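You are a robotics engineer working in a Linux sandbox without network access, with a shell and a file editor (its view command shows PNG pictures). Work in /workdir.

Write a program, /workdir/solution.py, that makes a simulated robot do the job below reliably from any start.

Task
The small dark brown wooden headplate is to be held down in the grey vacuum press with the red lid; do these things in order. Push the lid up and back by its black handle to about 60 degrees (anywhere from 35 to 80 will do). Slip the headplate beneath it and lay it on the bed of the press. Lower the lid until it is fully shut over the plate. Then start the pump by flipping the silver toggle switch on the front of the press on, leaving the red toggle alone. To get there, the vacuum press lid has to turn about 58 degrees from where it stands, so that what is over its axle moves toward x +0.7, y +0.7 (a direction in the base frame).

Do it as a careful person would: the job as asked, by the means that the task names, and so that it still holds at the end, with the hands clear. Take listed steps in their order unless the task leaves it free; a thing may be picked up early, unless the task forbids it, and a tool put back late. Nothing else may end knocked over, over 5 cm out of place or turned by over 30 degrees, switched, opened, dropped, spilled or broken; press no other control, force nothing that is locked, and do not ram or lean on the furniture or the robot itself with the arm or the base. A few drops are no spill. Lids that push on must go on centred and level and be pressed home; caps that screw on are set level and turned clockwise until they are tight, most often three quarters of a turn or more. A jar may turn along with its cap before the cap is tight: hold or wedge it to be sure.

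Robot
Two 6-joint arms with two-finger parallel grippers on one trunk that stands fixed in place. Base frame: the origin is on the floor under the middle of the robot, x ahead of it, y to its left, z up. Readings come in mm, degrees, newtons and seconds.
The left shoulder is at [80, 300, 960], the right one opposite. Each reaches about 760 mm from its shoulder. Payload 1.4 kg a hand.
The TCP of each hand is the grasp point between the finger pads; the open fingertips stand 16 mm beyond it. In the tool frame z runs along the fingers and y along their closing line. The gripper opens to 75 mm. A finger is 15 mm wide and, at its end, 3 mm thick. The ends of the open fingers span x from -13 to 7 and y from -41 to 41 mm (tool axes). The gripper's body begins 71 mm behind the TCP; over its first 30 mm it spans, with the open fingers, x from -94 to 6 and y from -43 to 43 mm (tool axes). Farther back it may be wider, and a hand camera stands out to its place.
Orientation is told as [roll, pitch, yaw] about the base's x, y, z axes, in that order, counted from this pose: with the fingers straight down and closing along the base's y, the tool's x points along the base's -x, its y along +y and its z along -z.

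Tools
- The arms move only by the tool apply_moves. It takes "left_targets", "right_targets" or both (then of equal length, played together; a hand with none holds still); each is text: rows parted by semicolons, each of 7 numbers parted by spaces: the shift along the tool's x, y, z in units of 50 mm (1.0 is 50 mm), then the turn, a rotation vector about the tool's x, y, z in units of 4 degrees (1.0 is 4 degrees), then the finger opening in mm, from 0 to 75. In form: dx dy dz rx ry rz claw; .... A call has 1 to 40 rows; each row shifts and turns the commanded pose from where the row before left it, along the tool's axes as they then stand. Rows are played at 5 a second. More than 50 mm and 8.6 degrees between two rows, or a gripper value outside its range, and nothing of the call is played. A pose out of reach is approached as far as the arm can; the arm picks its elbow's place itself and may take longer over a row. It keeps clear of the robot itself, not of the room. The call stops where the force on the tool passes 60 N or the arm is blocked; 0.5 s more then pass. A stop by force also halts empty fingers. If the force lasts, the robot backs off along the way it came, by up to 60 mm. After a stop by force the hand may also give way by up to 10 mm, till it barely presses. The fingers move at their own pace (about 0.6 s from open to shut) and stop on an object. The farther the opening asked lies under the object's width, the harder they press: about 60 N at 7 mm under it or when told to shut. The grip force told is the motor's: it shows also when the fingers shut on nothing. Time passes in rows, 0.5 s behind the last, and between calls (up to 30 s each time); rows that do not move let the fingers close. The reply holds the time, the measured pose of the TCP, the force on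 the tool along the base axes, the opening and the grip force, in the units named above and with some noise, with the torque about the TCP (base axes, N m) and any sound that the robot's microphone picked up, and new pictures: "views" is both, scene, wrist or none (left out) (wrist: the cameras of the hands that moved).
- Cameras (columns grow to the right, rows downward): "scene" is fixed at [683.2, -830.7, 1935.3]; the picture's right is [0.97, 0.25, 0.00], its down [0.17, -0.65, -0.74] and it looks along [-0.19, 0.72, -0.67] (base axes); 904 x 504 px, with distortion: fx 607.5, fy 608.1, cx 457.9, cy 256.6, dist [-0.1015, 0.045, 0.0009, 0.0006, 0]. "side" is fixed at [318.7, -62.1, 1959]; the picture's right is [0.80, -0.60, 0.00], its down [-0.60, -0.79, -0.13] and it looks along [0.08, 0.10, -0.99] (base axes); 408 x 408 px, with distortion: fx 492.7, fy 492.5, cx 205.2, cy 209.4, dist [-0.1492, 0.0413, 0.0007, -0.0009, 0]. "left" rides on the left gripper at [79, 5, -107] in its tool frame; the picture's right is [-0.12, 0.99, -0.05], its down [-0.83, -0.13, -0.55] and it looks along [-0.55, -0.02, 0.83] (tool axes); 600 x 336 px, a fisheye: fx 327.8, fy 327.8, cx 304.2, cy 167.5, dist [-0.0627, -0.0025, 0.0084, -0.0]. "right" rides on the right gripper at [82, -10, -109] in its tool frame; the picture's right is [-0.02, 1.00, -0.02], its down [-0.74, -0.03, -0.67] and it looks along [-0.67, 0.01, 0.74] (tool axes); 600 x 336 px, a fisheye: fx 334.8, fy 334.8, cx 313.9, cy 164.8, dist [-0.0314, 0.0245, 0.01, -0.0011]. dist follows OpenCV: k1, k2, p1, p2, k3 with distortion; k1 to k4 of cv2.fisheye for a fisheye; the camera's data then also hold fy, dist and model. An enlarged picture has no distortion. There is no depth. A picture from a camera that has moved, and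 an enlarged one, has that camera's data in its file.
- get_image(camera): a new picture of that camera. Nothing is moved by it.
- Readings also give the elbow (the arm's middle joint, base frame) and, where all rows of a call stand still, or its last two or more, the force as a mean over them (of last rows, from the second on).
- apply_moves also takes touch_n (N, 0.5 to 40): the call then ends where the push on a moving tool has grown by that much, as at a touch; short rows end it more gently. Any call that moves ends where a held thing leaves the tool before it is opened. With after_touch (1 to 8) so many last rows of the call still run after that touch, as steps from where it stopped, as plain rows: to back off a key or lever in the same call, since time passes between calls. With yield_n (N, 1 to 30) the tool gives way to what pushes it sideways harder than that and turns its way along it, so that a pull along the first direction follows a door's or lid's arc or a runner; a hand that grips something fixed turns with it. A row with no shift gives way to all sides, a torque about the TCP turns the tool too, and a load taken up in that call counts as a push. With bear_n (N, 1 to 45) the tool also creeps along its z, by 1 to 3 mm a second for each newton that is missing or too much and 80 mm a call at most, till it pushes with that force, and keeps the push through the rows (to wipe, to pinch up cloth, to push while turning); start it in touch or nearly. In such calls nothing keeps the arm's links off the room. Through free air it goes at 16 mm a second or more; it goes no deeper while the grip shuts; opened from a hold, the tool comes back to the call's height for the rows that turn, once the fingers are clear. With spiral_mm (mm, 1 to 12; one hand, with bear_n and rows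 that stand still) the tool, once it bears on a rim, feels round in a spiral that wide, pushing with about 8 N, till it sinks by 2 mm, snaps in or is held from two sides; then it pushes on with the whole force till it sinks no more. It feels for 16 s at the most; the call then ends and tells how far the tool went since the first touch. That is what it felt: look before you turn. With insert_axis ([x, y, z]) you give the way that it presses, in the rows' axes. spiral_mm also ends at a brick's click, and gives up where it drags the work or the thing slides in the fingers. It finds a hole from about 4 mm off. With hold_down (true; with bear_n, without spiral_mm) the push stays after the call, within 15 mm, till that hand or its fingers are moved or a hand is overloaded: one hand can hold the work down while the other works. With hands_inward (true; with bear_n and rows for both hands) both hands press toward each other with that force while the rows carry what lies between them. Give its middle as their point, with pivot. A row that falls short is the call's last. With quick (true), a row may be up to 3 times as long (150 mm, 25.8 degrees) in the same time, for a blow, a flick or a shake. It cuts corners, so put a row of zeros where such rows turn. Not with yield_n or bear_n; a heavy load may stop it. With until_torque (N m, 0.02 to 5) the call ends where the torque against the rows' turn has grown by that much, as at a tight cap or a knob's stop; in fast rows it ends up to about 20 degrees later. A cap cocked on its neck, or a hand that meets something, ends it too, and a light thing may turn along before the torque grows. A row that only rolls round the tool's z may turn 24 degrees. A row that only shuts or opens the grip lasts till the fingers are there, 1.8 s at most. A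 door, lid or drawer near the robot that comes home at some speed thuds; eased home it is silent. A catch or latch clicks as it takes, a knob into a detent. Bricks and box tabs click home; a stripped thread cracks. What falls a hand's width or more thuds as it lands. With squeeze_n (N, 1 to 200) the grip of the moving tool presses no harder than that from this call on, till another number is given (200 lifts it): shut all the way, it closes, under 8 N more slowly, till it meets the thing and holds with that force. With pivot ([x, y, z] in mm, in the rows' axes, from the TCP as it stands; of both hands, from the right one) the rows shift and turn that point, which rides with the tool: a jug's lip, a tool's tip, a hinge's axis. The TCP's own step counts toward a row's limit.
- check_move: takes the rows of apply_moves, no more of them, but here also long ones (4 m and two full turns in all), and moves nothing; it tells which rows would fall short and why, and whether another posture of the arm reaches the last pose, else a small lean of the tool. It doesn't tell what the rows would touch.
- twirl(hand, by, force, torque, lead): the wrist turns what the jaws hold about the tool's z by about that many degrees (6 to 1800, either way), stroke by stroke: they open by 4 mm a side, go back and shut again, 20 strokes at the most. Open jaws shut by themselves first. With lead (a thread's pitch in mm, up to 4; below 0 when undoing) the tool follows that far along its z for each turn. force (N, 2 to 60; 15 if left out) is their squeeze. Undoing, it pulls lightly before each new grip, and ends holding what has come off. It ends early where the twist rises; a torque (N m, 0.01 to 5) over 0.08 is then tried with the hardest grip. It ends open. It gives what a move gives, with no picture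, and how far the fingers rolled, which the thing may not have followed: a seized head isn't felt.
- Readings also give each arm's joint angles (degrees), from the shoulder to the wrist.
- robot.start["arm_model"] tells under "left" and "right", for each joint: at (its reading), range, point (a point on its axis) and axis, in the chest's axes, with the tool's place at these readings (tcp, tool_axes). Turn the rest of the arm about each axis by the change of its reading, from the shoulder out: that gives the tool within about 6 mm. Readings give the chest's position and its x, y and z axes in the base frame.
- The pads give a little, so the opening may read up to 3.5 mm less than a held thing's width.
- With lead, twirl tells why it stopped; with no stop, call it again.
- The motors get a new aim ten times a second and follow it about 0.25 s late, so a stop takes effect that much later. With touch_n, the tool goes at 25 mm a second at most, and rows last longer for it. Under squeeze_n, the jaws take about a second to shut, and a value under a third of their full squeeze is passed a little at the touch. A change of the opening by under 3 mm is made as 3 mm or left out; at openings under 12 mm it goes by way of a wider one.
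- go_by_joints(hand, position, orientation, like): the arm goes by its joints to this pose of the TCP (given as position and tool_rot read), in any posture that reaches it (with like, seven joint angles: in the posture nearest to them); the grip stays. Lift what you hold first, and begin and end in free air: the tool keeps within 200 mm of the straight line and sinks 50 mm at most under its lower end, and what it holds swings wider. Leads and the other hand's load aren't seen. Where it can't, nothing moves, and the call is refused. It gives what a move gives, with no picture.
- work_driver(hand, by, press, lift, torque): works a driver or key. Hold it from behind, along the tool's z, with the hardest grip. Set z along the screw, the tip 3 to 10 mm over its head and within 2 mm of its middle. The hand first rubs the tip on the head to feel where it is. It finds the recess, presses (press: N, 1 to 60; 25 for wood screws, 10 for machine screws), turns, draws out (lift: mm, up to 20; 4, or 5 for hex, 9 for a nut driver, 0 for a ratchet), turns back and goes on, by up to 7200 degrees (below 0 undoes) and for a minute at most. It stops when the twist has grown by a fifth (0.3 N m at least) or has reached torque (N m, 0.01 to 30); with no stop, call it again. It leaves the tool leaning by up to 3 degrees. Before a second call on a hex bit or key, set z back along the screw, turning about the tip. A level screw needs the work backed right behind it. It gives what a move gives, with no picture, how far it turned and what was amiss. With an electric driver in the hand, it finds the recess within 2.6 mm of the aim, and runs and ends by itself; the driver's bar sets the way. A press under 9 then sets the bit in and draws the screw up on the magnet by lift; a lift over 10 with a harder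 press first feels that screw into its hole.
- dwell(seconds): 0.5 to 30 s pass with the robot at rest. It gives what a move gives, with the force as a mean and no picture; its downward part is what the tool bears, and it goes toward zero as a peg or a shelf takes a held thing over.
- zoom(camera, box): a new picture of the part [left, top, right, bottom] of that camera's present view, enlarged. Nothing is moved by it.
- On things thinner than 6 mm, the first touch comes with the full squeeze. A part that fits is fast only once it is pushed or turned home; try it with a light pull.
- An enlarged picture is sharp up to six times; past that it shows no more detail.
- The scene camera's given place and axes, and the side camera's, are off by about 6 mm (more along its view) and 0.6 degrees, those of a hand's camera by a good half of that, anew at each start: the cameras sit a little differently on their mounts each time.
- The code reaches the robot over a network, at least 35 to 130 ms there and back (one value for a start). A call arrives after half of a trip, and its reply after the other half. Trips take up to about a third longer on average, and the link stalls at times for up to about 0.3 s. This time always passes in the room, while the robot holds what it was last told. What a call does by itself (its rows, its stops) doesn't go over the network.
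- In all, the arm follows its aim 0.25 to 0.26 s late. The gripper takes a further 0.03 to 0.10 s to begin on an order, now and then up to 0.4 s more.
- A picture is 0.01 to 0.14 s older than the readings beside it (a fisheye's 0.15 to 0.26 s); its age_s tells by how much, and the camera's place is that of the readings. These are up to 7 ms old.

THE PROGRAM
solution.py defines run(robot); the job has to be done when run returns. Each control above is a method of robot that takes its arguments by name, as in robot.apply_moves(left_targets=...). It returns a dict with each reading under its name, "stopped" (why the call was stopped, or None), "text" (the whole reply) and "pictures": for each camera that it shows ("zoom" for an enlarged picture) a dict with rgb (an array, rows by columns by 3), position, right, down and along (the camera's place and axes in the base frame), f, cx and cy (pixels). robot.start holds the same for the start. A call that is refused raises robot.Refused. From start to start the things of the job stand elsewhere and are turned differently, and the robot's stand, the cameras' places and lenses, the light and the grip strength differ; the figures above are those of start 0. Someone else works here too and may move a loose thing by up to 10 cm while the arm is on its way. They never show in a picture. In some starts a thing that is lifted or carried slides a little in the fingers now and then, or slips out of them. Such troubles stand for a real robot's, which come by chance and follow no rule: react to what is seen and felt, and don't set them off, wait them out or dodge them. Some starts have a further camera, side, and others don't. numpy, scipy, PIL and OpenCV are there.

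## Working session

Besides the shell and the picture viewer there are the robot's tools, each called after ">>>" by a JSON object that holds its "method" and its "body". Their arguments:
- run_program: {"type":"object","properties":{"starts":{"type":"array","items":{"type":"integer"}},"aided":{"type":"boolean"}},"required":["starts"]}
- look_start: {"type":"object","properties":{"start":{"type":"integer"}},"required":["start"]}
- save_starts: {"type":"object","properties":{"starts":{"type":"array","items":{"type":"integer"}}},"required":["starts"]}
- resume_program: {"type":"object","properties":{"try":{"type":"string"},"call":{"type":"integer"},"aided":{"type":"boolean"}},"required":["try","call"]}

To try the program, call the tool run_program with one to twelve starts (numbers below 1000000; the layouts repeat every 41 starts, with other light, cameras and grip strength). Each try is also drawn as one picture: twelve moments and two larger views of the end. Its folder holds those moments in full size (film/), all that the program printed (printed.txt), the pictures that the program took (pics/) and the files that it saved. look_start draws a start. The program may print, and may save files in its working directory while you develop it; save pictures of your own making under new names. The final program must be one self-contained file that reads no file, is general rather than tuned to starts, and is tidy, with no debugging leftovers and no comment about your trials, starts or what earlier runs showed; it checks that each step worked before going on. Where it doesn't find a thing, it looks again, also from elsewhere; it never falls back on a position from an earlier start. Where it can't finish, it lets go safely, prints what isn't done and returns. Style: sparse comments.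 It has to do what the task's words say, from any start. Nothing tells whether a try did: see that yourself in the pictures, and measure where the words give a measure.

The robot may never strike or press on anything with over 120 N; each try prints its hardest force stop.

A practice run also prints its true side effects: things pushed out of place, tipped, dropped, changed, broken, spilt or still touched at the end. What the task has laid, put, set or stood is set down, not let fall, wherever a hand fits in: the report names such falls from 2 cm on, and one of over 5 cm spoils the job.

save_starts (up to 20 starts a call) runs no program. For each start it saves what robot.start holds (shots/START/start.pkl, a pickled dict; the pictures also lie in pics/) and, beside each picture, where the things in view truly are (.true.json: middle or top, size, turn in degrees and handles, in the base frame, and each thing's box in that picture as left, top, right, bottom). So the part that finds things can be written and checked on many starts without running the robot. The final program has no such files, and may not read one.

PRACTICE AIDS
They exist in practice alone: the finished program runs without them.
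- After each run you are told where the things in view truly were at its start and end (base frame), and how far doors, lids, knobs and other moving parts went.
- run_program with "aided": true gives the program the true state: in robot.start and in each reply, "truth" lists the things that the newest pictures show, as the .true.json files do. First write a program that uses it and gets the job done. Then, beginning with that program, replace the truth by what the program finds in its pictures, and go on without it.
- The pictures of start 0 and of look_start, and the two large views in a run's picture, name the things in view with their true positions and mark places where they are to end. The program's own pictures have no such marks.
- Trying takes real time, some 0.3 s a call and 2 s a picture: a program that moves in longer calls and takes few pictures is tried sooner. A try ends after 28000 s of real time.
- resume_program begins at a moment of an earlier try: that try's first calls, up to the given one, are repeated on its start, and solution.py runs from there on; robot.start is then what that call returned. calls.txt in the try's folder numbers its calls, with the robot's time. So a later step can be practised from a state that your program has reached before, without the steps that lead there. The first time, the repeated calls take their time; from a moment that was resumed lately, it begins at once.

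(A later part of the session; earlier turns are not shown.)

```bash
cd /workdir && cat src/h_plan.py
```

```text
from g_cell import *  # build

TIP_GAP = 5.5
TIP = np.array([0.75, 0.0, 20.0])
AJAR = 15
Stroke = collections.namedtuple("Stroke", "cost arm bite first last")


def handle_poses(setting, bite):
    """Tool poses with the handle's bar at the fingertips: bite mm deep between them or, with no bite, in the
    notch of the nearly shut tips. A setting is the lid's angle, the place along the bar, and pitch, yaw and roll."""
    angle, along, pitch, yaw, roll = np.moveaxis(setting, -1, 0)
    rot = turn(2, yaw) @ turn(1, 90) @ turn(2, roll)
    corner = 6.25 * np.abs(rot[..., 1, 2]) + 4 * (1 - rot[..., 0, 2])
    seat = frame(rot, np.stack([bite - corner, along, 0 * along], -1) - rot @ TIP)
    return frame(turn(1, pitch), carry(lid_frame(angle), BAR)) @ seat


def stand_off(poses, angle, back):
    """Poses a share of the way out from the bar. From an open lid that way also rises, clear of the lid's edge."""
    return shift(0, 0, 45 * max(back - 0.4, 0) * (angle > AJAR)) @ poses @ shift(0, 0, -30 * back)


def handle_gap(bite):
    return TIP_GAP + 1.5 * bite


def rate_handle(cell, arm, settings, bite, opening, free, care):
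    """Costs and stages of settings at one angle of the lid; free adds the way to and from the bar."""
    angle, along, pitch, yaw, roll = settings.T
    gap = handle_gap(bite) if free else 9
    poses = [stand_off(handle_poses(settings, bite), angle[0], back) for back in ((0, 0.4, 1) if free else (0,))]
    posts = carry(lid_frame(angle[0]), [(BAR[0], y, z) for y in (-POST, POST) for z in (44, 52, 60)])
    room = finger_distance(carry(inv(np.array(poses)), posts), gap).min((0, -1)) - 3.6
    slant = np.abs((angle - 45 if opening else 1.8 * angle - 30) - pitch)
    cost = (slant / 28)**2 + (yaw / 40)**2 + (along / 24)**2 + np.maximum(5 - room, 0) / 2
    good = (room > care) & (slant < 66 + 3 * bite - 8 * care) & (yaw * np.sign(roll) < 40)
    space = cell.space(arm, gap, slack=5 * care, lid=angle[0], spare=[HANDLE_BOX])
    return np.where(good, cost, np.inf), [(space, pose, 7 * care) for pose in poses]


def plan_stroke(cell, arm, end, bite, care):
    """The best way for an arm to swing the lid to an angle, or None. Care, up to 1, scales the margins."""
    start, opening = cell.lid, end > cell.lid
    tops = np.column_stack(grid([max(start, end)], range(-24, 25, 8), range(-12, 81, 3), range(-70, 71, 5), (-90, 90)))
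    tops = tops[arm.chain.spare(arm.solve(handle_poses(tops, bite))) > 0]
    if not len(tops):
        return None
    top_costs, top_stages = rate_handle(cell, arm, tops, bite, opening, True, care)
    changes = np.column_stack(grid([-abs(end - start)], [0], range(-70, 21, 5), range(-50, 51, 10), [0]))
    strokes = []
    for _ in range(3):
        top_cost, n = choose(arm, top_costs, top_stages, 1.5 * care)
        if n is None:
            break
        rated = [rate_handle(cell, arm, tops[n] + k * changes, bite, opening, k == 1, care) for k in (1, 0.7, 0.4, 0.2)]
        costs = np.mean([costs for costs, _ in rated], 0) + np.abs(changes[:, 3]) / 50
        cost, m = choose(arm, costs, [stage for _, stages in rated for stage in stages], 1.5 * care)
        if m is not None:
            ends = [tops[n], tops[n] + changes[m]]
            strokes.append(Stroke(top_cost + cost, arm, bite, *(ends[::-1] if opening else ends)))
        top_costs[np.linalg.norm((tops - tops[n])[:, 2:], axis=1) < 25] = np.inf
    return min(strokes, key=lambda stroke: stroke.cost, default=None)


def plan_flipping(cell, arm):
    """Cost, tool pose and point of contact for lifting the pump's lever on the side of the shut fingers."""
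    side, yaw, pitch, roll = grid((-1, 1), range(-100, 61, 8), range(-16, 41, 4), range(-30, 31, 6))
    rot = turn(2, yaw) @ turn(1, 90 + pitch) @ turn(2, 90 * side + roll)
    face, contact = (np.array(v) * np.c_[side**2, side, side**2] for v in ((-0.12, 1, 0.17), (-5, 9, 4)))
    poses = frame(rot, carry(lever_frame(-THROW), LEVER_TIP)) @ frame(at=-contact)
    tilt = np.degrees(np.arccos(unit((rot @ face[..., None])[..., 0]) @ turn(1, -10)[:, 2]))
    give = arm.lead(arm.solve(poses), EZ)[1][:, 2]
    space = cell.space(arm, 0, slack=5, spare=[PUMP_BOX, LITTER_BOX])
    stages = [(space, shift(x, 0, z) @ poses, 10) for x, z in ((0, 0), (0, -8), (-35, -8), (0, 30))]
    cost, n = choose(arm, np.where(tilt < 50, (tilt / 15)**2 + give / 2, np.inf), stages)
    return (cost, None, None) if n is None else (cost, poses[n], contact[n])


def plate_grips():
    """Tool poses in the plate's frame that take it by its long sides, and their costs."""
    end, along, lean = grid((0, 180), (-58, *range(-48, 49, 16)), range(-40, 81, 8))
    rot = turn(1, 180 - lean)
    tips = rot @ FINGER_OUTLINE[5:7].T
    at = np.c_[along - 8 * rot[:, 0, 2], 0 * along, 3.5 - PLATE_HALF[2] - tips[:, 2].min(1)]
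    return frame(turn(2, end)) @ frame(rot, at), (along / 32)**2 + 3 * (along < -50) + (lean / 60)**2


def pokes():
    """Orientations of the tool for a stroke on the bench, and the outline of the shut fingers in each."""
    yaw, pitch, roll = grid(range(-105, 106, 7), (25, 30, 35, 40, 45, 50, 56, 65, 80), range(-135, 136, 15))
    rot = turn(2, yaw) @ turn(1, 90 + pitch) @ turn(2, roll)
    outline = np.linspace(FINGER_OUTLINE[2:7], FINGER_OUTLINE[3:8], 10).reshape(-1, 3)
    return rot, carry(frame(rot), np.vstack([outline, outline * [1, -1, 1]]))


GRIPS, GRIP_COSTS = plate_grips()
POKES, POKE_OUTLINES = pokes()
HOVER, LOW_HOVER = shift(0, 0, 44), shift(0, 0, 16)
Move = collections.namedtuple("Move", "cost arm grip goal shove")


def lowering(cell, arm, poses, load=None, hover=HOVER):
    """Stages for setting the fingers, and a load, down on a floor from above."""
    spare = [LITTER_BOX]
    return [(cell.space(arm, WIDE, None, 1000, spare=spare), poses, 7),
            (cell.space(arm, WIDE, load, spare=spare + [BENCH_BOX] + [BODY_BOX] * (load is not None)), poses, 5),
            (cell.space(arm, WIDE, load, spare=spare), frame(at=hover[:3, 3] / 2) @ poses, 6),
            (cell.space(arm, WIDE, load, spare=spare), hover @ poses, 8)]


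def plan_laying(cell, arm, grip):
    """Cost, tool pose and hover for laying the plate, held so, as near the middle of the bed as the arm gets.
    Where the lid leaves little room, the plate goes in lower and is let go with one end still raised."""
    for extra, hover, tips, lifts in ((0, HOVER, (0, -6, 6), [0]), (4, LOW_HOVER, (0, -6, 6, -12, 12), (0, 7, 14))):
        x, y, yaw, tip, lift = grid(range(-60, 13, 12), range(-90, 91, 18), range(0, 360, 10), tips, lifts)
        plates = frame(turn(2, yaw) @ turn(1, tip), np.c_[x, y, lift])
        reach = np.abs(plates[:, :3, :3]) @ PLATE_HALF
        plates[:, 2, 3] += reach[:, 2]
        poses = plates @ grip
        keep = (np.abs(np.c_[x, y]) + reach[:, :2] <= BED_HALF).all(1) & (poses[:, 0, 2] > -0.1)
        keep &= plates[:, 2, 3] < PLATE_HALF[2] + 15
        poses, cost = poses[keep], (np.hypot(x, y) / 16 + np.abs(tip) / 2 + lift)[keep]
        cost, n = choose(arm, cost, lowering(cell, arm, poses, inv(grip), hover))
        if n is not None:
            return cost + extra, poses[n], hover
    return np.inf, None, HOVER


def taking_costs(cell, arm, plates, grip_costs):
    """Table of what each grip costs with the plate at each pose."""
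    costs = np.full((len(plates), len(GRIPS)), np.inf)
    tried = np.isfinite(grip_costs)
    poses = (plates[:, None] @ GRIPS[tried]).reshape(-1, 4, 4)
    rated = rate(arm, np.tile(grip_costs[tried], len(plates)), lowering(cell, arm, poses))
    costs[:, tried] = rated.reshape(len(plates), tried.sum())
    return costs


def on_bench(plates, overhang=15):
    """Whether plates lie on the free part of the bench, beside the press."""
    x, y, edge = plates[:, 0, 3], np.abs(plates[:, 1, 3]), BENCH_BOX[1][1]
    deep, broad, _ = (np.abs(plates[:, :3, :3]) @ PLATE_HALF).T
    return (np.abs(x) + deep < 195) & (y + broad < edge + overhang) & (y < edge - 28) & (y - broad > 204)


def bench_spots(plate):
    """Poses on the plate's side of the press at which it could be set down."""
    x, y, yaw = grid(range(-150, 101, 25), range(236, 321, 14), range(-105, 106, 15))
    spots = frame(turn(2, yaw + heading(plate)), np.c_[x, y * np.sign(plate[1, 3]), 0 * x + plate[2, 3]])
    return spots[on_bench(spots)]


def shoves(plate):
    """Straight strokes of a fingertip against the plate's edges or, with no normal, on its top, where they end short
    of the edge even if the plate stays behind. Tells where the plate ends, the point of contact, normal and way."""
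    edge, along, slant, length = grid(range(0, 360, 90), range(-51, 52, 17), range(-36, 37, 12), (25, 45, 80, 120, 160))
    normal, way = turn(2, edge) @ EX, length[:, None] * (turn(2, edge + slant) @ EX)
    depth, breadth, _ = (np.abs(turn(2, edge)) @ PLATE_HALF).T
    contact = along[:, None] * (turn(2, edge) @ EY) - depth[:, None] * normal
    pushes = np.stack([contact, normal, way], 1)[np.abs(along) < breadth - 12]
    x, y, course = grid(range(-45, 46, 15), (-12, 0, 12), range(10, 360, 20))
    contact, way = np.c_[x, y, 0 * x], turn(2, course) @ EX
    way *= np.min(((PLATE_HALF - 11) * np.sign(way) - contact)[:, :2] / way[:, :2], 1, keepdims=True)
    contact, normal, way = np.vstack([pushes, np.stack([contact, 0 * way, way], 1)]).swapaxes(0, 1)
    ends = plate @ frame(at=way)
    keep = on_bench(ends, 35)
    return ends[keep], carry(plate, contact[keep]), normal[keep] @ plate[:3, :3].T, way[keep] @ plate[:3, :3].T


def plan_shoving(cell, arm, contact, normal, way):
    """Cost, first tool pose in the plate's frame, and way of a stroke with the shut fingers. They must be steep to
    grip the top. Where there is little room, a short stroke may do with the tips hooked just over the edge."""
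    rows = np.arange(len(POKES))
    lowest = POKE_OUTLINES[rows, POKE_OUTLINES[..., 2].argmin(1)]
    pitch, touch = np.degrees(np.arcsin(-POKES[:, 2, 2])), lowest
    for extra, need, hook, run_up in ((0, 9, 9, 7), (4, 1, 4, 2)):
        cost = np.clip((56 - pitch) / 1.5, 0, 12) + 4
        if not normal.any():
            hook = run_up = 0
        elif extra and np.linalg.norm(way) > 46:
            break
        else:
            ahead = np.where(POKE_OUTLINES[..., 2] < lowest[:, 2:] + hook, POKE_OUTLINES @ normal, -np.inf)
            touch = POKE_OUTLINES[rows, ahead.argmax(1)]
            cost = ((touch - lowest) @ normal / hook)**2 / 3 + np.abs(pitch - 55) / 30
        lead_in, height = run_up * unit(way), BENCH_Z + 2 * PLATE_HALF[2] - hook
        poses = frame(POKES, np.c_[(contact - touch - lead_in)[:, :2], height - lowest[:, 2]])
        space = cell.space(arm, 0, slack=need, spare=[LITTER_BOX])
        places = [28 * EZ, 0 * EZ, way / 2, way + 2 * lead_in, way + 44 * EZ]
        least, n = choose(arm, cost, [(space, frame(at=at) @ poses, need) for at in places], 0.8)
        if n is not None:
            return least + extra, inv(cell.plate) @ poses[n], way + lead_in
    return np.inf, None, way


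def plan_plate(cell):
    """The next move: onto the bed (no goal), or first to a place on the bench from where that can be done."""
    laying, taking, moves = {}, {}, []
    for arm in cell.arms:
        laying[arm] = np.tile([plan_laying(cell, arm, grip)[0] for grip in GRIPS[:len(GRIPS) // 2]], 2)
    least = min((GRIP_COSTS + costs).min() for costs in laying.values())
    if np.isinf(least):
        return None
    for arm in cell.arms:
        laying[arm] -= least
        taking[arm] = taking_costs(cell, arm, cell.plate[None], GRIP_COSTS)[0]
        total = taking[arm] + laying[arm]
        moves.append(Move(total.min(), arm, GRIPS[total.argmin()], None, None))

    def onward(spots):
        costs = [taking_costs(cell, arm, spots, GRIP_COSTS + laying[arm]).min(1) for arm in cell.arms]
        return np.min(costs, 0) + np.linalg.norm(spots[:, :3, 3] - cell.plate[:3, 3], axis=1) / 150

    if min(move.cost for move in moves) > 7:
        spots = bench_spots(cell.plate)
        later = onward(spots)
        spots, later = spots[np.argsort(later)[:60]], np.sort(later)[:60]
        for arm in cell.arms:
            total = taking_costs(cell, arm, spots, taking[arm]) + later[:, None]
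            spot, grip = np.unravel_index(total.argmin(), total.shape)
            moves.append(Move(total.min() + 6, arm, GRIPS[grip], spots[spot], None))
    if min(move.cost for move in moves) > 14:
        ends, contacts, normals, ways = shoves(cell.plate)
        gain = cell.plate[0, 3] - ends[:, 0, 3]
        taken = np.min([taking_costs(cell, arm, ends, GRIP_COSTS).min(1) for arm in cell.arms], 0)
        later = np.min([onward(ends), taken + 9, np.where(gain > 3, 14 + 18 * np.exp(-gain / 40), np.inf)], 0)
        askew = np.abs(np.cross([3 * normals, (contacts - cell.plate[:3, 3]) / 15], unit(ways))[..., 2])
        later += askew.sum(0) + np.maximum(np.abs(ends[:, 1, 3]) - 290, 0) / 4
        for n, arm in itertools.product(np.argsort(later), cell.arms):
            if later[n] + 12 < min(move.cost for move in moves):
                cost, pose, way = plan_shoving(cell, arm, contacts[n], normals[n], ways[n])
                moves.append(Move(cost + later[n] + 11, arm, pose, ends[n], way))
    best = min(moves, key=lambda move: move.cost)
    return best if np.isfinite(best.cost) else None
```

```bash
cd /workdir && cat src/i_job.py src/z_dbg.py
```

```text
from h_plan import *  # build

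OPEN_ENOUGH, OPEN_LEAST, FALLEN, SHUT = 45, 35.5, 32.5, 1.2
OPEN_ENDS = (60, 58, 56, 54, 52, 50, 48, 46, 44, 42, 40, 39, 38, 37, 36)


class Unfinished(Exception):
    """The job can't be taken any further."""


class Job(Cell):
    def attempts(self, count, step, failure):
        """Repeats a step, which tells whether its end is reached, and backs off after each setback."""
        for _ in range(count):
            try:
                if step():
                    return
            except (Setback, self.robot.Refused) as setback:
                print(f"Trying again: {setback}.")
                self.back_off()
        raise Unfinished(failure)

    def back_off(self):
        for arm in self.arms:
            try:
                if arm.way_out is not None:
                    arm.let_go()
            except (Setback, self.robot.Refused):
                continue

    def find_press(self):
        views = list(self.cameras.values())
        for attempt in range(3):
            self.survey.guess = np.eye(4)
            height = self.arms[0].chain.base[2]
            score, pose = max((search_press(self.mask_arms(view, self.arms), height) for view in views),
                              key=lambda found: found[0])
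            if score > 30:
                self.survey.guess = pose
                return
            for arm in self.arms:
                arm.line(shift(-40, 0, 80) @ arm.here())
            views = [View(self.robot.get_image(camera=name)["pictures"][name]) for name in self.cameras]
        raise Unfinished("the press was not found")

    def survey_lid(self):
        for camera in self.cameras:
            self.look(camera, (0, 0, self.lid), 280)

    def raise_hands(self):
        for arm in self.arms:
            here, space = arm.here(), self.space(arm)
            ways = np.array([(x, y, 70) for x in (0, -30, -70, 30) for y in (0, -40, 40)], float)
            path = arm.solve(frame(at=np.multiply.outer(np.linspace(0.15, 1, 7), ways)) @ here)
            room = np.minimum(space.clearance(path), 35).sum(0) - np.linalg.norm(ways, axis=1) / 4
            arm.follow(path[:, room.argmax()])
        return True

    def best_stroke(self, ends):
        for care, end, bite in itertools.product((1, 0.4), ends, (6, 3, 0)):
            if (bite or end <= 50) and not (care == 1 and 0 < end < 40):
                strokes = list(filter(None, (plan_stroke(self, arm, end, bite, care) for arm in self.arms)))
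                if strokes:
                    return min(strokes, key=lambda stroke: stroke.cost - min(stroke.arm.sightings, 2))
        return None

    def take_handle(self, stroke):
        """Closes the fingertips on the bar, and tells the stroke's first setting for the lid as now seen."""
        arm, setting = stroke.arm, stroke.first.copy()

        def seat(back):
            if abs(self.lid - stroke.first[0]) > 8:
                raise Setback("the lid has moved")
            setting[0] = max(self.lid, 0)
            return stand_off(handle_poses(setting, stroke.bite), self.lid, back)

        self.go(arm, seat(1), handle_gap(stroke.bite))
        for _ in range(4):
            for back in (1, 0.6):
                arm.settle(seat(back), 3)
                self.look(arm)
                arm.way_out = (inv(seat(0)) @ seat(1))[:3, 3]
            arm.settle(seat(0.25 + stroke.bite / 40), 1.5)
            arm.line(seat(-0.03), 3)
            if abs((inv(seat(0)) @ arm.here())[1, 3]) < 2.2 + stroke.bite / 3:
                arm.trim = arm.lag()
                arm.grip(TIP_GAP)
                return setting
            arm.let_go(2 * (self.lid > AJAR))
        raise Setback("the fingertips missed the handle")

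    def swing_lid(self, ends):
        """Swings the lid by its handle to the first of the angles that is in reach. Tells whether one was."""
        stroke = self.best_stroke(ends)
        while stroke and stroke.arm.sightings < 2:
            self.calibrate(stroke.arm)
            stroke = self.best_stroke(ends)
        if stroke is None:
            return False
        arm, settings = stroke.arm, np.linspace(self.take_handle(stroke), stroke.last, 250)
        start, end = settings[[0, -1], 0]
        poses = handle_poses(settings, stroke.bite)
        inward = unit((HINGE - carry(poses, TIP)) * [1, 0, 1])
        arm.push(arm.joints(), 2 * unit(turn(1, settings[0, 2])[:, 0] + inward[0]))
        self.lid_doubt = 8.0
        bearing, finish = (4.5, 0) if end > start else (4, 2)
        share = arm.drive(poses, TIP, 13, 30, bearing * inward, easing=0.016, finish=finish)
        self.lid, self.lid_doubt = start + share * (end - start), 2.0
        arm.way_out = (inv(arm.here()) @ stand_off(arm.here(), self.lid, 1))[:3, 3]
        arm.let_go(2 * (self.lid > AJAR))
        self.look(arm)
        return True

    def open_lid(self):
        self.survey_lid()
        if self.lid > OPEN_ENOUGH:
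            return True
        ends = [end for end in OPEN_ENDS if end > self.lid + 3 * (self.lid > OPEN_LEAST)]
        return not self.swing_lid(ends) and self.lid > OPEN_LEAST

    def shut_lid(self):
        self.survey_lid()
        if self.lid < SHUT:
            return True
        self.swing_lid([0])
        return False

    def find_plate(self):
        """Looks for the plate with the fixed cameras, then with the hands from several places."""
        for arm in self.arms:
            self.rest(arm)
        for camera in self.cameras:
            if self.spot_plate(self.look(camera, (0, 120, -50), 290)):
                return
        for point in ((-70, 275, -100), (-20, 0, 15), (90, 275, -100), (-70, 275, -100), (0, -275, -100), (-20, 0, 15)):
            for arm in sorted(self.arms, key=lambda arm: np.linalg.norm(carry(self.survey.press(), point) - arm.chain.base)):
                try:
                    self.calibrate(arm)
                    if self.spot_plate(self.look_at(arm, point, heights=(35, 50, 65))):
                        return
                    break
                except Setback:
                    continue
        raise Unfinished("the headplate was not found")

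    def on_bed(self):
        return self.plate[2, 3] > 0

    def load_plate(self):
        self.survey_lid()
        for arm in self.arms:
            if arm.holds_plate():
                return self.lay(arm, None)
        if self.lid < FALLEN:
            self.attempts(4, self.open_lid, "the lid doesn't stay open")
        self.find_plate()
        if self.on_bed() or self.lid < FALLEN:
            return self.on_bed()
        move = plan_plate(self)
        if move is None:
            raise Unfinished("the headplate is out of reach")
        arm = move.arm
        if arm.sightings < 2:
            self.calibrate(arm)
            return False
        planned, hover, gap = (self.plate, HOVER, WIDE) if move.shove is None else (self.plate, shift(0, 0, 32), 0)
        self.go(arm, hover @ planned @ move.grip, gap)
        for height in (hover, shift(0, 0, 22)):
            arm.settle(height @ self.plate @ move.grip, 2.5)
            self.check_plate(self.look(arm), planned)
        pose = self.plate @ move.grip
        arm.way_out = HOVER[:3, 3] @ pose[:3, :3]
        if move.shove is not None:
            return self.shove(arm, pose, move)
        arm.settle(shift(0, 0, 14) @ pose, 1.5)
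        arm.settle(pose)
        if abs(arm.grip(0, squeeze_n=40) - 2 * PLATE_HALF[1]) > 7:
            raise Setback("the fingers missed the headplate")
        arm.load = inv(arm.here()) @ self.plate
        arm.load[1, 3] = 0
        arm.withdraw()
        arm.settle(HOVER @ pose, 4)
        return self.lay(arm, move.goal)

    def check_plate(self, sight, planned):
        """Refines the plate's pose. If it isn't made out, it must have been found there a second time."""
        fit, modes, pose = self.trace_plate(sight, self.plate, np.array([5, 5, 0, 0, 0, 3]))
        if fit.share > 0.5 and fit.found.sum() >= 12 and distance(pose, planned) < 18:
            self.survey.learn(modes, fit)
            self.plate = pose
        elif np.linalg.norm(planned[:3, 3] - self.missed_at) > 5:
            self.missed_at = planned[:3, 3]
            raise Setback("the headplate is not seen where it was")

    def shove(self, arm, pose, move):
        arm.settle(shift(0, 0, 14) @ pose)
        arm.line(pose, 4)
        arm.way_out -= 10 * unit(move.shove) @ pose[:3, :3]
        on_top = carry(move.grip, FINGER_OUTLINE[2:8])[:, 2].min() > PLATE_HALF[2] - 0.5
        bearing = -(6 if on_top else 1) * EZ
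        arm.push(arm.solve(pose), bearing)
        arm.drive(frame(at=np.linspace(0, move.shove, 60)) @ pose, 15 * EZ, 20, 14, bearing)
        arm.let_go()
        self.plate = move.goal
        return False

    def check_load(self, arm):
        """Sees whether the plate is still held, and how it sits in the fingers."""
        view, press_pose = self.hand_view(arm)
        if not arm.holds_plate():
            raise Setback("the headplate slipped out of the fingers")
        press, doubt = press_pose(self.survey.state), np.array([5, 0.7, 3, 1.5, 5, 1])
        poses = {"press": press, "lid": press @ lid_frame(self.lid)}
        fit = Fit(view, PLATE_SOLIDS, FIXTURES,
                  lambda p: {**poses, "plate": inv(arm.lens()) @ arm.load @ from_step(p * doubt)}, 6)
        if fit.share > 0.5 and fit.found.sum() > 12:
            arm.load = arm.load @ from_step(fit.p * doubt)

    def carry_to(self, arm, pose):
        """Carries the plate level and, if there is such a way, low over the bench."""
        ends = (np.array([arm.here(), pose]) @ arm.load)[:, :3, 3]
        low = np.minimum(ends.min(0) - 3, (-165, -325, BENCH_Z))
        high = np.maximum(ends.max(0) + 3, (200, 325, 130))

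        def allowed(tools):
            plates = inv(self.survey.press()) @ tools @ arm.load
            return (plates[:, 2, 2] > level) & (box_distance(plates[:, :3, 3], (low, high)) < leeway)

        for level, leeway in ((0.9, 0), (0.7, 40), (0.0, 400)):
            path = self.way(arm, arm.solve(pose), allowed)
            if path is not None:
                return arm.follow(path)
        raise Setback("no clear way with the headplate")

    def lay(self, arm, goal):
        """Sets the plate down at a goal on the bench or, with none, on the bed."""
        self.check_load(arm)
        for _ in range(3):
            load = arm.load
            pose, hover = plan_laying(self, arm, inv(load))[1:] if goal is None else (goal @ inv(load), HOVER)
            if pose is None:
                goal, pose = self.plate, self.plate @ inv(load)
            self.carry_to(arm, hover @ pose)
            self.check_load(arm)
            if distance(load, arm.load) < 5:
                break
        arm.settle(hover @ pose, 3)
        arm.way_out = hover[:3, 3] @ pose[:3, :3]
        arm.settle(shift(0, 0, 10) @ pose, 3)
        arm.line(shift(0, 0, -3) @ pose, 4)
        arm.push(arm.solve(shift(0, 0, -3) @ pose), -2 * EZ)
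        arm.relax()
        self.plate, arm.load = flat(pose @ load), None
        arm.grip(WIDE)
        arm.withdraw()
        return False

    def gauge_shows_vacuum(self, arm):
        for _ in range(3):
            whole, pose = self.look_at(arm, GAUGE - 3 * EX, (180, 230, 280), (5, 20, 35), range(-45, 46, 15))
            press = pose(self.survey.state)
            view = self.enlarge(arm.hand, whole, carry(press, GAUGE), 55)
            vacuum = read_gauge(view, inv(view.pose) @ whole.pose @ press)
            if vacuum is not None:
                return vacuum > 15
        raise Unfinished("the gauge can't be read, so the pump may not be on")

    def start_pump(self):
        plans = [(*plan_flipping(self, arm), arm) for arm in self.arms]
        _, pose, contact, arm = min(plans, key=lambda plan: plan[0] - min(plan[3].sightings, 2) / 2)
        if pose is None:
            raise Unfinished("the pump's switch is out of reach")
        self.calibrate(arm)
        self.go(arm, shift(-35, 0, -8) @ pose, 0)
        arm.way_out = -40 * pose[0, :3]
        for x in (-35, -15):
            arm.settle(shift(x, 0, -8) @ pose, 2.5)
            self.look(arm)
        arm.settle(shift(0, 0, -6) @ pose)
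        arm.line(pose)
        arm.trim = arm.lag()
        arm.drive(frame(at=np.linspace(0, [-3, 0, 21], 20)) @ pose, contact, 14, 45)
        arm.let_go()
        return self.gauge_shows_vacuum(arm)

    def leave(self):
        self.back_off()
        for arm in self.arms:
            if arm.holds_plate():
                self.lay(arm, self.plate)
            self.rest(arm)
        return True


def run(robot):
    job = Job(robot)
    try:
        job.find_press()
        job.survey_lid()
        job.attempts(2, job.raise_hands, "the hands are stuck")
        job.attempts(8, job.open_lid, "the lid is not open")
        job.attempts(18, job.load_plate, "the headplate is not on the bed")
        job.attempts(8, job.shut_lid, "the lid is not shut")
        job.attempts(4, job.start_pump, "the pump is not on")
        print("Done: the headplate is in the shut press and the pump is on.")
    except Unfinished as reason:
        print(f"Not done: {reason}.")
    try:
        job.attempts(3, job.leave, "the hands are not back at rest")
    except Unfinished as reason:
        print(f"Not done: {reason}.")
import pickle,time,traceback,sys
np.set_printoptions(precision=1,suppress=True,linewidth=200)
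_F=open('dbg.txt','w');_S={'n':0,'calls':0,'clock':0,'T':{},'P':None,'job':None,'pics':[]}
def _log(*a): print('%3d %5.1f'%(_S['calls'],_S['clock']),*a,file=_F,flush=True)
def _truth():
    T=_S['T']
    if not T: return ''
    o=''
    if 'vacuum press lid' in T: o+=' [lid %.1f'%T['vacuum press lid']['now']
    if 'vacuum press pump switch' in T: o+=' sw %.0f'%T['vacuum press pump switch']['now']
    if 'walnut headplate' in T and _S['P'] is not None:
        p=T['walnut headplate'];L=inv(_S['P'])@frame(turn(2,p['yaw']),p['centre']);o+=' pl %s %.0f'%(L[:3,3],heading(L))
    return o+']'
class _Robot:
    def __init__(s,r):
        s.r=r;s.start=r.start;s.Refused=r.Refused
        if 'truth' in r.start:
            T=_S['T']={t['name']:t for t in r.start['truth']}
            L=T['vacuum press lid'];a=unit(L['axis']);R=np.array([[a[1],a[0],0],[-a[0],a[1],0],[0,0,1]]);_S['P']=frame(R,np.array(L['pivot'])-R@HINGE)
    def __getattr__(s,name):
        def call(**k):
            r=getattr(s.r,name)(**k);_S['calls']+=1;_S['clock']=r.get('clock',_S['clock'])
            _S['T'].update({t['name']:t for t in r.get('truth',[])})
            ex=[l for l in r['text'].split('\n') if l and not l.startswith(('left_','right_','chest','clock','left joints','right joints'))]
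            if ex and name in('apply_moves','dwell'): _log('   TEXT',ex)
            if name=='apply_moves':
                h='left' if 'left_targets' in k else 'right'
                if np.linalg.norm(r[h+'_ft_force'])>28: _log('   FORCE',r[h+'_ft_force'])
            return r
        return call
_fit=Fit.__init__
def _fit2(s,view,traced,others,place,count,*a,**k):
    _fit(s,view,traced,others,place,count,*a,**k);kind=traced[0].part
    who=sys._getframe(1).f_code.co_name
    if who=='search_press' or (kind=='plate' and sys._getframe(2).f_code.co_name=='spot_plate' and s.share<.4): return
    if not hasattr(view,'dbg'):
        _S['n']+=1;view.n=_S['n'];view.dbg=(255*(view.rgb[...,::-1]/255.)**.7).astype(np.uint8).copy()
    _log('   fit',view.n,kind,'%.2f'%s.share,int(s.found.sum()),'|p| %.1f'%np.linalg.norm(s.p))
    if s.outline is not None:
        for p,f in zip(view.pixels(s.outline.placed(place(s.p))),s.found): cv2.circle(view.dbg,tuple((p*16).astype(int)),14,((0,255,0) if kind=='press' else (255,255,0)) if f else (255,0,255),-1,cv2.LINE_AA,4)
    cv2.imwrite('f%03d.jpg'%view.n,view.dbg)
Fit.__init__=_fit2
def _wrap(cls,name,before=None,after=None):
    f=getattr(cls,name,None)
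    if f is None: return
    def g(s,*a,**k):
        if before: before(s,*a,**k)
        try: r=f(s,*a,**k)
        except Setback as e:
            if name=='settle' or name=='play': _log('  !!',e,to_step(inv(a[0])@s.here()) if name=='settle' else '')
            raise
        if after: after(s,r,*a,**k)
        return r
    setattr(cls,name,g)
_wrap(Arm,'settle',after=lambda s,r,p,*a,**k:_log('  settle',p[:3,3],'miss',to_step(inv(p)@s.here())))
_wrap(Arm,'push',after=lambda s,r,q,f,*a:_log('    push',f,'at',s.here()[:3,3],'off',(s.here()-inv(s.survey.press())@s.chain.tool(q))[:3,3],'F',np.array(s.read('ft_force'))@s.survey.press()[:3,:3],s.read('finger_gap'),_truth()))
_L=open('lag.txt','w')
def _b3(s,*a): _S['q0']=s.chain.solve(s.as_read());_S['a0']=s.chain.solve(s.aim)
def _a3(s,r,aims): print(_S['calls'],s.hand,sys._getframe(3).f_code.co_name,int(s.load is not None),*np.r_[s.chain.solve(s.as_read()),s.lag(),s.chain.solve(s.as_read())-_S['q0'],np.diff(np.vstack([_S['a0'],aims])[-4:],axis=0).sum(0)].round(2),file=_L,flush=True)
_wrap(Arm,'play',_b3,_a3)
_wrap(Arm,'withdraw',after=lambda s,r:_log('  out',s.here()[:3,3],_truth()))
_wrap(Arm,'line',after=lambda s,r,p,*a:a and _log('  line',p[:3,3],'miss',to_step(inv(p)@s.here()),_truth()))
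_wrap(Arm,'grip',after=lambda s,r,*a,**k:_log('  grip',a,r))
_wrap(Cell,'travel',after=lambda s,r,arm,*a,**k:_log('  travel',arm.hand,arm.here()[:3,3],arm.joints().round(),_truth()))
_wrap(Job,'carry_to',after=lambda s,r,arm,p:_log('  carry',arm.hand,arm.here()[:3,3],'to',p[:3,3],arm.joints().round(),_truth()))
def _b(s,src,*a,**k): _S['was']=src.here() if src in s.arms else None
_wrap(Cell,'look',_b,lambda s,r,src,*a,**k:_log('  look',getattr(src,'hand',src),'lid %.1f/%.1f'%(s.lid,s.lid_doubt),'' if _S['was'] is None else ('jump',(src.here()-_S['was'])[:3,3],s.survey.error((src.hand,'joints'))),_truth()))
for _n in('spot_plate','check_plate'): _wrap(Job,_n,after=lambda s,r,*a,**k:_log('  plate',r,None if s.plate is None else (s.plate[:3,3],round(heading(s.plate),1).item()),_truth()))
def _b2(s,arm,*a): _S['was']=arm.load
_wrap(Job,'check_load',_b2,lambda s,r,arm,*a:_log('  load',to_step(inv(_S['was'])@arm.load),(arm.here()@arm.load)[:3,3],_truth()))
_wrap(Job,'best_stroke',after=lambda s,r,*a,**k:_log(' stroke',*(r and (r.arm.hand,r.first,r.last,round(float(r.cost),1)) or [None])))
for _n in('raise_hands','open_lid','load_plate','shut_lid','start_pump','leave','back_off'): _wrap(Job,_n,lambda s,*a,_n=_n:_log(_n.upper(),'cpu %.0f'%time.process_time(),_truth()))
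def _dump(s,*a):
    import copy
    j={k:v for k,v in s.__dict__.items() if k not in('robot','arms','cameras','survey')}
    pickle.dump((j,s.survey.__dict__,[{k:(v if k!='reading' else {a:b for a,b in v.items() if a not in('pictures','truth')}) for k,v in a.__dict__.items() if k not in('robot','survey','chain')} for a in s.arms]),open('s%03d.pkl'%_S['calls'],'wb'))
for _n in('back_off','load_plate'): _wrap(Job,_n,_dump)
_pp=plan_plate
def plan_plate(c,*a):
    m=_pp(c,*a);_log(' plan',m and (round(float(m.cost),1),m.arm.hand,m.grip[:3,3],m.grip[:3,2],None if m.goal is None else (m.goal[:3,3],round(heading(m.goal))),m[4:]));return m
_rg=read_gauge
def read_gauge(*a):
    r=_rg(*a);_log('  gauge',r,_truth());return r
_run=run
def run(robot):
    try: _run(_Robot(robot))
    except Exception: traceback.print_exc(file=_F);_F.flush();raise
    _log('END cpu %.0f'%time.process_time())
```

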